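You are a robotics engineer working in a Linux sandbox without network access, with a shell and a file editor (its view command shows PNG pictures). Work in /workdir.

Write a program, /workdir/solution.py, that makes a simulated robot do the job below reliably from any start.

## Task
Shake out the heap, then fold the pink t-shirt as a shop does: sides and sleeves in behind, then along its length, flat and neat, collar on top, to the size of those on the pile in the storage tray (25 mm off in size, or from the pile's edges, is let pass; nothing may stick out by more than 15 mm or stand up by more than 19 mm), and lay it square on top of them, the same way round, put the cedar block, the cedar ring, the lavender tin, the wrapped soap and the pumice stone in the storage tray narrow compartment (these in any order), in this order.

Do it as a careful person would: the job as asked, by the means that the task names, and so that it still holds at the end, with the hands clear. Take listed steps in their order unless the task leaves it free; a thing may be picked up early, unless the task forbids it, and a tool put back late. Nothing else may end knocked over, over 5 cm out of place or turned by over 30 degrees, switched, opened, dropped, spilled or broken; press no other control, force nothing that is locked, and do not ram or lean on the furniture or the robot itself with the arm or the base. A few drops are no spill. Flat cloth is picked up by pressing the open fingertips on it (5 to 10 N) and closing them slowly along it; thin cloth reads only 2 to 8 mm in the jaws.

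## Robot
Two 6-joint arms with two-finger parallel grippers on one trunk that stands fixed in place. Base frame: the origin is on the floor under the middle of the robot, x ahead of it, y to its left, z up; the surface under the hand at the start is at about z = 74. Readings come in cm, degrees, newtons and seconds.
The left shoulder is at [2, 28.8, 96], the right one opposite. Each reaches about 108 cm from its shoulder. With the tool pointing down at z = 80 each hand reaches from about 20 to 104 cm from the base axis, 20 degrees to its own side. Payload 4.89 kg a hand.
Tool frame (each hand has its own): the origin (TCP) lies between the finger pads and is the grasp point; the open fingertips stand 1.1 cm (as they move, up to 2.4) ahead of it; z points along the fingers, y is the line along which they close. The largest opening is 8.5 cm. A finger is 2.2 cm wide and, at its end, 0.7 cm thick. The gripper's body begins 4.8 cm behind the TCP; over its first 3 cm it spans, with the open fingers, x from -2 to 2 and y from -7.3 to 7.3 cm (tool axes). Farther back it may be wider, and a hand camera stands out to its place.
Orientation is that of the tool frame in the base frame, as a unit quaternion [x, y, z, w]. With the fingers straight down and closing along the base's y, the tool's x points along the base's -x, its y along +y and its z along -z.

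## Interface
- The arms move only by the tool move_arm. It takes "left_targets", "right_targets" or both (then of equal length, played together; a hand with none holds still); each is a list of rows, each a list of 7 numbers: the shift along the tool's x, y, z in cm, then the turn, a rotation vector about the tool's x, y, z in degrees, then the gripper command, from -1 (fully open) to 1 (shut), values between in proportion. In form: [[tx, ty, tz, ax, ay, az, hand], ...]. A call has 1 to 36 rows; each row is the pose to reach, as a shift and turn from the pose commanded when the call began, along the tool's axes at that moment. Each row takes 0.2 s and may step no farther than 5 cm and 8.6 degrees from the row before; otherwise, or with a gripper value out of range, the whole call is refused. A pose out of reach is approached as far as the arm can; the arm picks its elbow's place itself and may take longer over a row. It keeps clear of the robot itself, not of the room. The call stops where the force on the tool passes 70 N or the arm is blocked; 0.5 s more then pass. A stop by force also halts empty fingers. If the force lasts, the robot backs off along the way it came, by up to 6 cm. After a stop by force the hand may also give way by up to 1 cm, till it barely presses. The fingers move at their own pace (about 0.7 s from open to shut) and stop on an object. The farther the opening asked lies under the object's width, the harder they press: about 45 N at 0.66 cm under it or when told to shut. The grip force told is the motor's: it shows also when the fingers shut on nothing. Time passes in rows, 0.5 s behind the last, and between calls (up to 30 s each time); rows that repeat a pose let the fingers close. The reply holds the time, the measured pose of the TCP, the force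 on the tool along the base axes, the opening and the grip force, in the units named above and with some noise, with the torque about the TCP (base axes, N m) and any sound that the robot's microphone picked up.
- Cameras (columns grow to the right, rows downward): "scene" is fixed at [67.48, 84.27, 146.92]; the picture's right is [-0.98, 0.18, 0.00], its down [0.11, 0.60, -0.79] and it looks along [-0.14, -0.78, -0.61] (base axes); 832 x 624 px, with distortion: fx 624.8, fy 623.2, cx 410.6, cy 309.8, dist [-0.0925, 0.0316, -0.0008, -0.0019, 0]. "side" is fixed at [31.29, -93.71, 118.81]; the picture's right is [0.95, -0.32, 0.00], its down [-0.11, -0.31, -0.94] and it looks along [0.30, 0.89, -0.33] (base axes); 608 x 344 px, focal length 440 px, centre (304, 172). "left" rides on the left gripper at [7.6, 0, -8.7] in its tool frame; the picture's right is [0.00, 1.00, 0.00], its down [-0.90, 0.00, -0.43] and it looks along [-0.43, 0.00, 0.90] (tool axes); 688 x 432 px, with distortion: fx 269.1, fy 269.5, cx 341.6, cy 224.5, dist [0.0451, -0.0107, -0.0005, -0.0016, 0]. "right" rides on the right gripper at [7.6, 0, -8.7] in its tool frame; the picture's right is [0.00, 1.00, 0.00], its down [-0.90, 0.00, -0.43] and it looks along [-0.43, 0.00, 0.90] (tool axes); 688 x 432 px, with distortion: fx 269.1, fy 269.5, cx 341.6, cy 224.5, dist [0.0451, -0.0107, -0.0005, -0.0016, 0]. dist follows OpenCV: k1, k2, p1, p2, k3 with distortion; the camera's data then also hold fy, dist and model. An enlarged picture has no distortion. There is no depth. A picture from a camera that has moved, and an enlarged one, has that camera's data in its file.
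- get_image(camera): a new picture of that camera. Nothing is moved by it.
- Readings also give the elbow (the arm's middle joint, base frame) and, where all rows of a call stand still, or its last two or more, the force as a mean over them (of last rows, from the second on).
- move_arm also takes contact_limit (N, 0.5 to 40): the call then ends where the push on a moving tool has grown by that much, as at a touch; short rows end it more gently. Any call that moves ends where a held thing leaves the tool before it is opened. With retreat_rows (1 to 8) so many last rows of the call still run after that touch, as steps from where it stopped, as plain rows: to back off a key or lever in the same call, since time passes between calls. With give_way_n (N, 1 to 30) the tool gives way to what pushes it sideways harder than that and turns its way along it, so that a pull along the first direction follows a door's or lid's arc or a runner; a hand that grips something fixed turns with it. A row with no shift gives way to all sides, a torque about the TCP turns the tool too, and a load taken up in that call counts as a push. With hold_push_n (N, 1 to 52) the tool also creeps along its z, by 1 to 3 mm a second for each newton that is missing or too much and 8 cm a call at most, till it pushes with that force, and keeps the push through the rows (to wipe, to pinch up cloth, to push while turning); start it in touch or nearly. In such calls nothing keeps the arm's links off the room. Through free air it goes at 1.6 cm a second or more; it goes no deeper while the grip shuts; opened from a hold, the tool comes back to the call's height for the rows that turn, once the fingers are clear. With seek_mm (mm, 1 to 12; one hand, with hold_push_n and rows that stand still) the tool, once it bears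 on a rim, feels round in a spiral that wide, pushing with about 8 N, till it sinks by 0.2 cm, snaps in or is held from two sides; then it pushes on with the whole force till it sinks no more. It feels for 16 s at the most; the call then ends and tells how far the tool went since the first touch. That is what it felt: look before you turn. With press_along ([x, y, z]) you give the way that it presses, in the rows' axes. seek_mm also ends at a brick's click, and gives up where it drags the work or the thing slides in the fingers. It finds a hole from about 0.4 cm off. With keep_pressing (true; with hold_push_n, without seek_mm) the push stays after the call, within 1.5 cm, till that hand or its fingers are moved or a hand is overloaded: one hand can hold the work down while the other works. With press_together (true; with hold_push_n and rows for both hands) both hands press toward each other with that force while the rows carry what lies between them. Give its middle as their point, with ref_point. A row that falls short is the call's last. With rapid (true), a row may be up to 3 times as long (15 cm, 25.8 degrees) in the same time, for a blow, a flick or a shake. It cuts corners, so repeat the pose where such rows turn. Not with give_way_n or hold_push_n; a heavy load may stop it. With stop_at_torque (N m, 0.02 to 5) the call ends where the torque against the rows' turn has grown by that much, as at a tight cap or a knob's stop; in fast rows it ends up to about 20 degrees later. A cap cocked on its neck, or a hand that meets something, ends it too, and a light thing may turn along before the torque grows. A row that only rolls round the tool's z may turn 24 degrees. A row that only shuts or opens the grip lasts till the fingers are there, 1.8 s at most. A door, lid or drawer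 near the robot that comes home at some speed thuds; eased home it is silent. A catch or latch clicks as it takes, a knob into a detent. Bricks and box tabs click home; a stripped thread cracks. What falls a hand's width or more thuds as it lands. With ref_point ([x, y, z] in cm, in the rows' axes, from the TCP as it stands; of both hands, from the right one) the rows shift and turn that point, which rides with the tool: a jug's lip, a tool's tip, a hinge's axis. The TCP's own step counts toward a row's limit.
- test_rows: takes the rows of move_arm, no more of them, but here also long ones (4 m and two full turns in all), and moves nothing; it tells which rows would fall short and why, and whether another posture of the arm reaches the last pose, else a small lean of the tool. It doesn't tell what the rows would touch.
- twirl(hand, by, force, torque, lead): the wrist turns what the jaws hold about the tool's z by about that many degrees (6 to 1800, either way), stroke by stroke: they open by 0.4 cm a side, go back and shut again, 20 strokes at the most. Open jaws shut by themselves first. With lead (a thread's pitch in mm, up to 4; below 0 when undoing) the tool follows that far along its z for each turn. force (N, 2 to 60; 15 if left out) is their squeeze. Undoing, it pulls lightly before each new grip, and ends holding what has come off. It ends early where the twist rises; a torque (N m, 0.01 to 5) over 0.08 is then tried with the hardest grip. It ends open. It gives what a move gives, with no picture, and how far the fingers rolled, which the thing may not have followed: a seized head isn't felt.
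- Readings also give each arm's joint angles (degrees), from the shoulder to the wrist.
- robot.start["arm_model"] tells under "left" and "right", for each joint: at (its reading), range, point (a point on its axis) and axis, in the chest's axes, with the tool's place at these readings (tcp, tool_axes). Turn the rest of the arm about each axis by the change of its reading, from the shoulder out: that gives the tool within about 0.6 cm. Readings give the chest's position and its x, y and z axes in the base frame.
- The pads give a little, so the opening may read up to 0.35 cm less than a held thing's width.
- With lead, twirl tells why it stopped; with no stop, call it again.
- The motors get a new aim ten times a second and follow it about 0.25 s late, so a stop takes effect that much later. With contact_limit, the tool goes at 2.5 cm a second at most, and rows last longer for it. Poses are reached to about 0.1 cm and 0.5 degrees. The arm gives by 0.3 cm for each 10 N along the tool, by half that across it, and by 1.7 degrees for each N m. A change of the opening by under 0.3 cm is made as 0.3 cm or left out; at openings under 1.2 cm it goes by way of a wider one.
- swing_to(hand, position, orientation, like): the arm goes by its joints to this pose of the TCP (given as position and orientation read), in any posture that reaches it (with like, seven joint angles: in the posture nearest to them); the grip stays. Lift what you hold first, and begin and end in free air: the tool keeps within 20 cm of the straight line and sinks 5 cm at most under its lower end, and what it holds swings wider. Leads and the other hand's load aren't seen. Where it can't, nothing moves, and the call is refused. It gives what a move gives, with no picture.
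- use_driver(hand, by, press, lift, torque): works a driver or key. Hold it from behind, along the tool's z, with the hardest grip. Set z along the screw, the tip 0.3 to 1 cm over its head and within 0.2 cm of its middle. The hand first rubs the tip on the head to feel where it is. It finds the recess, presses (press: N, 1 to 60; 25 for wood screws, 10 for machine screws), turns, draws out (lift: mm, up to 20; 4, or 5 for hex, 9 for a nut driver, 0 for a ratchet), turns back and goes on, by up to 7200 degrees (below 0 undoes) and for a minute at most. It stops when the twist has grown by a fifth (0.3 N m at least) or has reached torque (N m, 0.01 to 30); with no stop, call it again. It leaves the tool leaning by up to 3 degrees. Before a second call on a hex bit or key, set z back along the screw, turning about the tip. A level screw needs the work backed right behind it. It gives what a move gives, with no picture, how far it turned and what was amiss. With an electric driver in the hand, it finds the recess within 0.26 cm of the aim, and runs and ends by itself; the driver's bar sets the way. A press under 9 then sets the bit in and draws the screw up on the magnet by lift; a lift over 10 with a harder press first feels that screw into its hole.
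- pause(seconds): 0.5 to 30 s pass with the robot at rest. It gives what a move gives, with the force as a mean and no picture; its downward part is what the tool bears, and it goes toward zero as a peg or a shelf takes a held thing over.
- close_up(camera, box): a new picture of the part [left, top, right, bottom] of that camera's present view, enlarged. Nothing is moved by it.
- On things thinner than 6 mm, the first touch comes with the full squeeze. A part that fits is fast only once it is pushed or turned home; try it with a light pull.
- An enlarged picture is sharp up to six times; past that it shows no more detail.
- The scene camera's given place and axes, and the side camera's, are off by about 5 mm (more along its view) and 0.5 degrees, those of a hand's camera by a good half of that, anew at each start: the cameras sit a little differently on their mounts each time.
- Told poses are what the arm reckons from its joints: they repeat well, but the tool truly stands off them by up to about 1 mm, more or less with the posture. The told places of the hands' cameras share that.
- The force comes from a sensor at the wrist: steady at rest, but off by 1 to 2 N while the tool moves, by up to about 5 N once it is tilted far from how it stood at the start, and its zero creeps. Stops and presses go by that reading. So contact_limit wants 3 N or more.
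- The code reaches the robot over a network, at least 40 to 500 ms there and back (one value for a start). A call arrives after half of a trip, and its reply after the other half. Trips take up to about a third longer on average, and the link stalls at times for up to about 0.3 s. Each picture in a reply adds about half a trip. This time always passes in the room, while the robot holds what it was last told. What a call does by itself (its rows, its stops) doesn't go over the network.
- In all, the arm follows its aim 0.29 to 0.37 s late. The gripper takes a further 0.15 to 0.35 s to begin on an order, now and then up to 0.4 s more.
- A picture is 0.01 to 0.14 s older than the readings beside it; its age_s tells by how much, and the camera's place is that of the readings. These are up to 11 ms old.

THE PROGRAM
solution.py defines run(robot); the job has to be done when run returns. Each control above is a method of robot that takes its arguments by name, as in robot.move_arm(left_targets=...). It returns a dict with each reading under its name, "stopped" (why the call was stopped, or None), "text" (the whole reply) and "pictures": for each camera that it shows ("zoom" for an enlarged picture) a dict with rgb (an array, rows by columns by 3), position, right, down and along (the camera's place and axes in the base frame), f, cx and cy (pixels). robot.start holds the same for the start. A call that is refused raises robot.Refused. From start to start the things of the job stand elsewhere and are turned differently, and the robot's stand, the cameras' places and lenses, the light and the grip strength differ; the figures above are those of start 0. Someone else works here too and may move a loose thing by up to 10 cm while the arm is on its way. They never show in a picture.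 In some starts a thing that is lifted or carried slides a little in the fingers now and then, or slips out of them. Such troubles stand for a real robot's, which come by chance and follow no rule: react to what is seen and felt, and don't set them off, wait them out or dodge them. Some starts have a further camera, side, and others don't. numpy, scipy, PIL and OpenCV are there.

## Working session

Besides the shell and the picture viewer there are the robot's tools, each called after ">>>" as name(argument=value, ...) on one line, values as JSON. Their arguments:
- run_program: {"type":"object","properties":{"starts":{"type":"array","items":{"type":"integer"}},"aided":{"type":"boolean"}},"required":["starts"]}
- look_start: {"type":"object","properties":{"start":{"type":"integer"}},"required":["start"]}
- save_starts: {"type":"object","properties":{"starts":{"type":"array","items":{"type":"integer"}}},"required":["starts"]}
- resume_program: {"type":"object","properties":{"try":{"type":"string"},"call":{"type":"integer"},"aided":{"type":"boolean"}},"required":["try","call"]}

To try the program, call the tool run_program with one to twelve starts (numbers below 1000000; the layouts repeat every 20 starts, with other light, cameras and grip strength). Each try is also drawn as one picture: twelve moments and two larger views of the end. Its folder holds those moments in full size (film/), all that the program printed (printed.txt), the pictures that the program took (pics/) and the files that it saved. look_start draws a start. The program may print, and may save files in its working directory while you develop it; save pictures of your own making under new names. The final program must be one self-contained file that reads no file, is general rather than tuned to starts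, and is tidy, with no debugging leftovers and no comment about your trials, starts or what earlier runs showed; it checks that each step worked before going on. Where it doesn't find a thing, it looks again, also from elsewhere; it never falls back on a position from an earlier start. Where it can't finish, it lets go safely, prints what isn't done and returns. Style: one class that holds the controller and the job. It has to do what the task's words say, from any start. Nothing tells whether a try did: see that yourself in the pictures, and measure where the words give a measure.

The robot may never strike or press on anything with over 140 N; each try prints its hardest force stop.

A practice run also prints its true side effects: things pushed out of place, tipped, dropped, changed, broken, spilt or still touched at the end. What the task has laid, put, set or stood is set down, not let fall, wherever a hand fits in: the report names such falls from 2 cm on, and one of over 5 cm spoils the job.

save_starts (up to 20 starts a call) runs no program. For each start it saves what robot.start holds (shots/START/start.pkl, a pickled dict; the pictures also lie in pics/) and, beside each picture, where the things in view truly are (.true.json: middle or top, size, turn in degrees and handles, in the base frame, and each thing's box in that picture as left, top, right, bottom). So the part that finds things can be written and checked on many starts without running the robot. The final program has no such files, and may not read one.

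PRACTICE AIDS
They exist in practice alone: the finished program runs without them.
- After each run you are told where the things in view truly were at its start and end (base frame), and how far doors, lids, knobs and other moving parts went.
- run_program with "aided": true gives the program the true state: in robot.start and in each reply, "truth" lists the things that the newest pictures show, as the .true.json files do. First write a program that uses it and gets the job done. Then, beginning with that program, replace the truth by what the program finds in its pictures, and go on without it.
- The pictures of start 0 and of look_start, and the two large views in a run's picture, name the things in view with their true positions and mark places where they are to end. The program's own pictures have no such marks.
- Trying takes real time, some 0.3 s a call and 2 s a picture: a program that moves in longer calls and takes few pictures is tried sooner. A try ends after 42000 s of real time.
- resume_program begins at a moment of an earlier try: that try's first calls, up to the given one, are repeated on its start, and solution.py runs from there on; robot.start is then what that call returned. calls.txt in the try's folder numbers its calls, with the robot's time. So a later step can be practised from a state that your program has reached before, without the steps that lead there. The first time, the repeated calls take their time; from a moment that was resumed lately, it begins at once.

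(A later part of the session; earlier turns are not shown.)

View /workdir/dev/o.png

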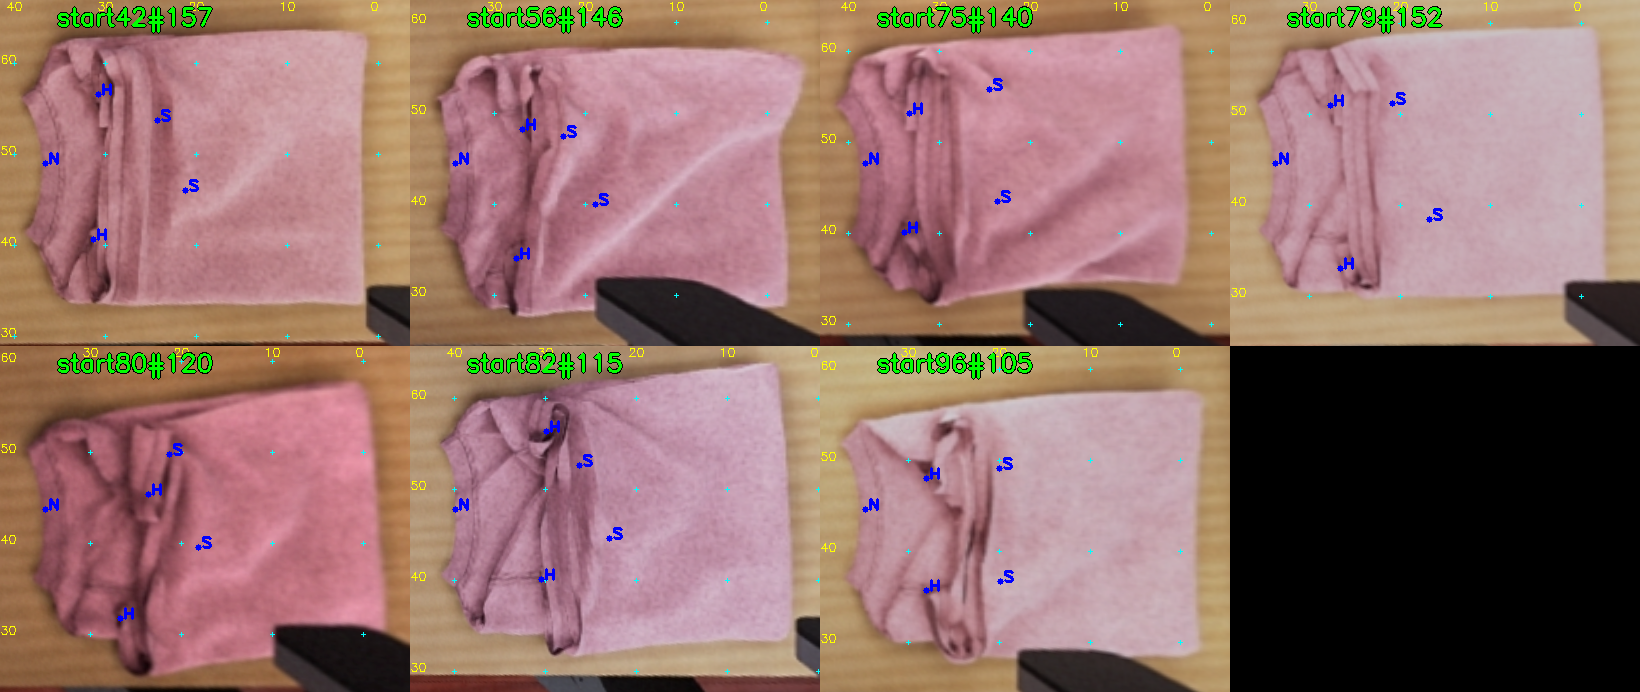

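```bash
cd /workdir; diff <(sed -n '/def fold_hem/,/def fold(/p' dev/main_v6.py) <(sed -n '/def fold_hem/,/def fold(/p' dev/main.py); grep -n "def size" -A4 dev/main_v6.py; ls dev
```

```text
7a8
>         gap = self.to_local(self.tray, self.to_world(hem, [(0, half), (0, -half)]))[:, 1].min() - TRAY_SIZE[1] / 2
9c10
<                                 5.0, 0.45)
---
>                                 5.0, 0.45, outside=min(0.7, gap - 2.3))
96:    def size(self):
97-        """The length and width to fold to: those of the pile, whose rounded edges look a little smaller."""
98-        return self.pile_size + (1.0, 0.3)
99-
100-    @property
base.py
cases.py
col.py
dry.py
dry2.py
dry3.py
dry4.py
ed.py
ev.sh
gaps.py
k2.py
k3.py
k4.py
k5.py
kin.py
lg.sh
main.py
main_v1.py
main_v2.py
main_v3.py
main_v4.py
main_v5.py
main_v6.py
main_v7.py
mock.py
o.png
o2.png
off.py
p1.py
p2.py
p3.py
p4.py
pw.py
r7.py
rel.py
rel2.py
scenes0.png
scenes1.png
scenes2.png
scenes3.png
show.py
surv.py
t1.py
t10.py
t11.py
t12.py
t13.py
t14.py
t15.py
t16.py
t17.py
t2.py
t3.py
t4.py
t5.py
t6.py
t7.py
t8.py
t9.py
th.py
th2.py
tl.py
truth.py
v0.png
v1.png
v2.png
views.py
vis.py
wrap.py
x1.py
x2.py
x3.py
x4.py
x5.py
x6.py
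x7.py
x8.py
z1.py
z2.py
```

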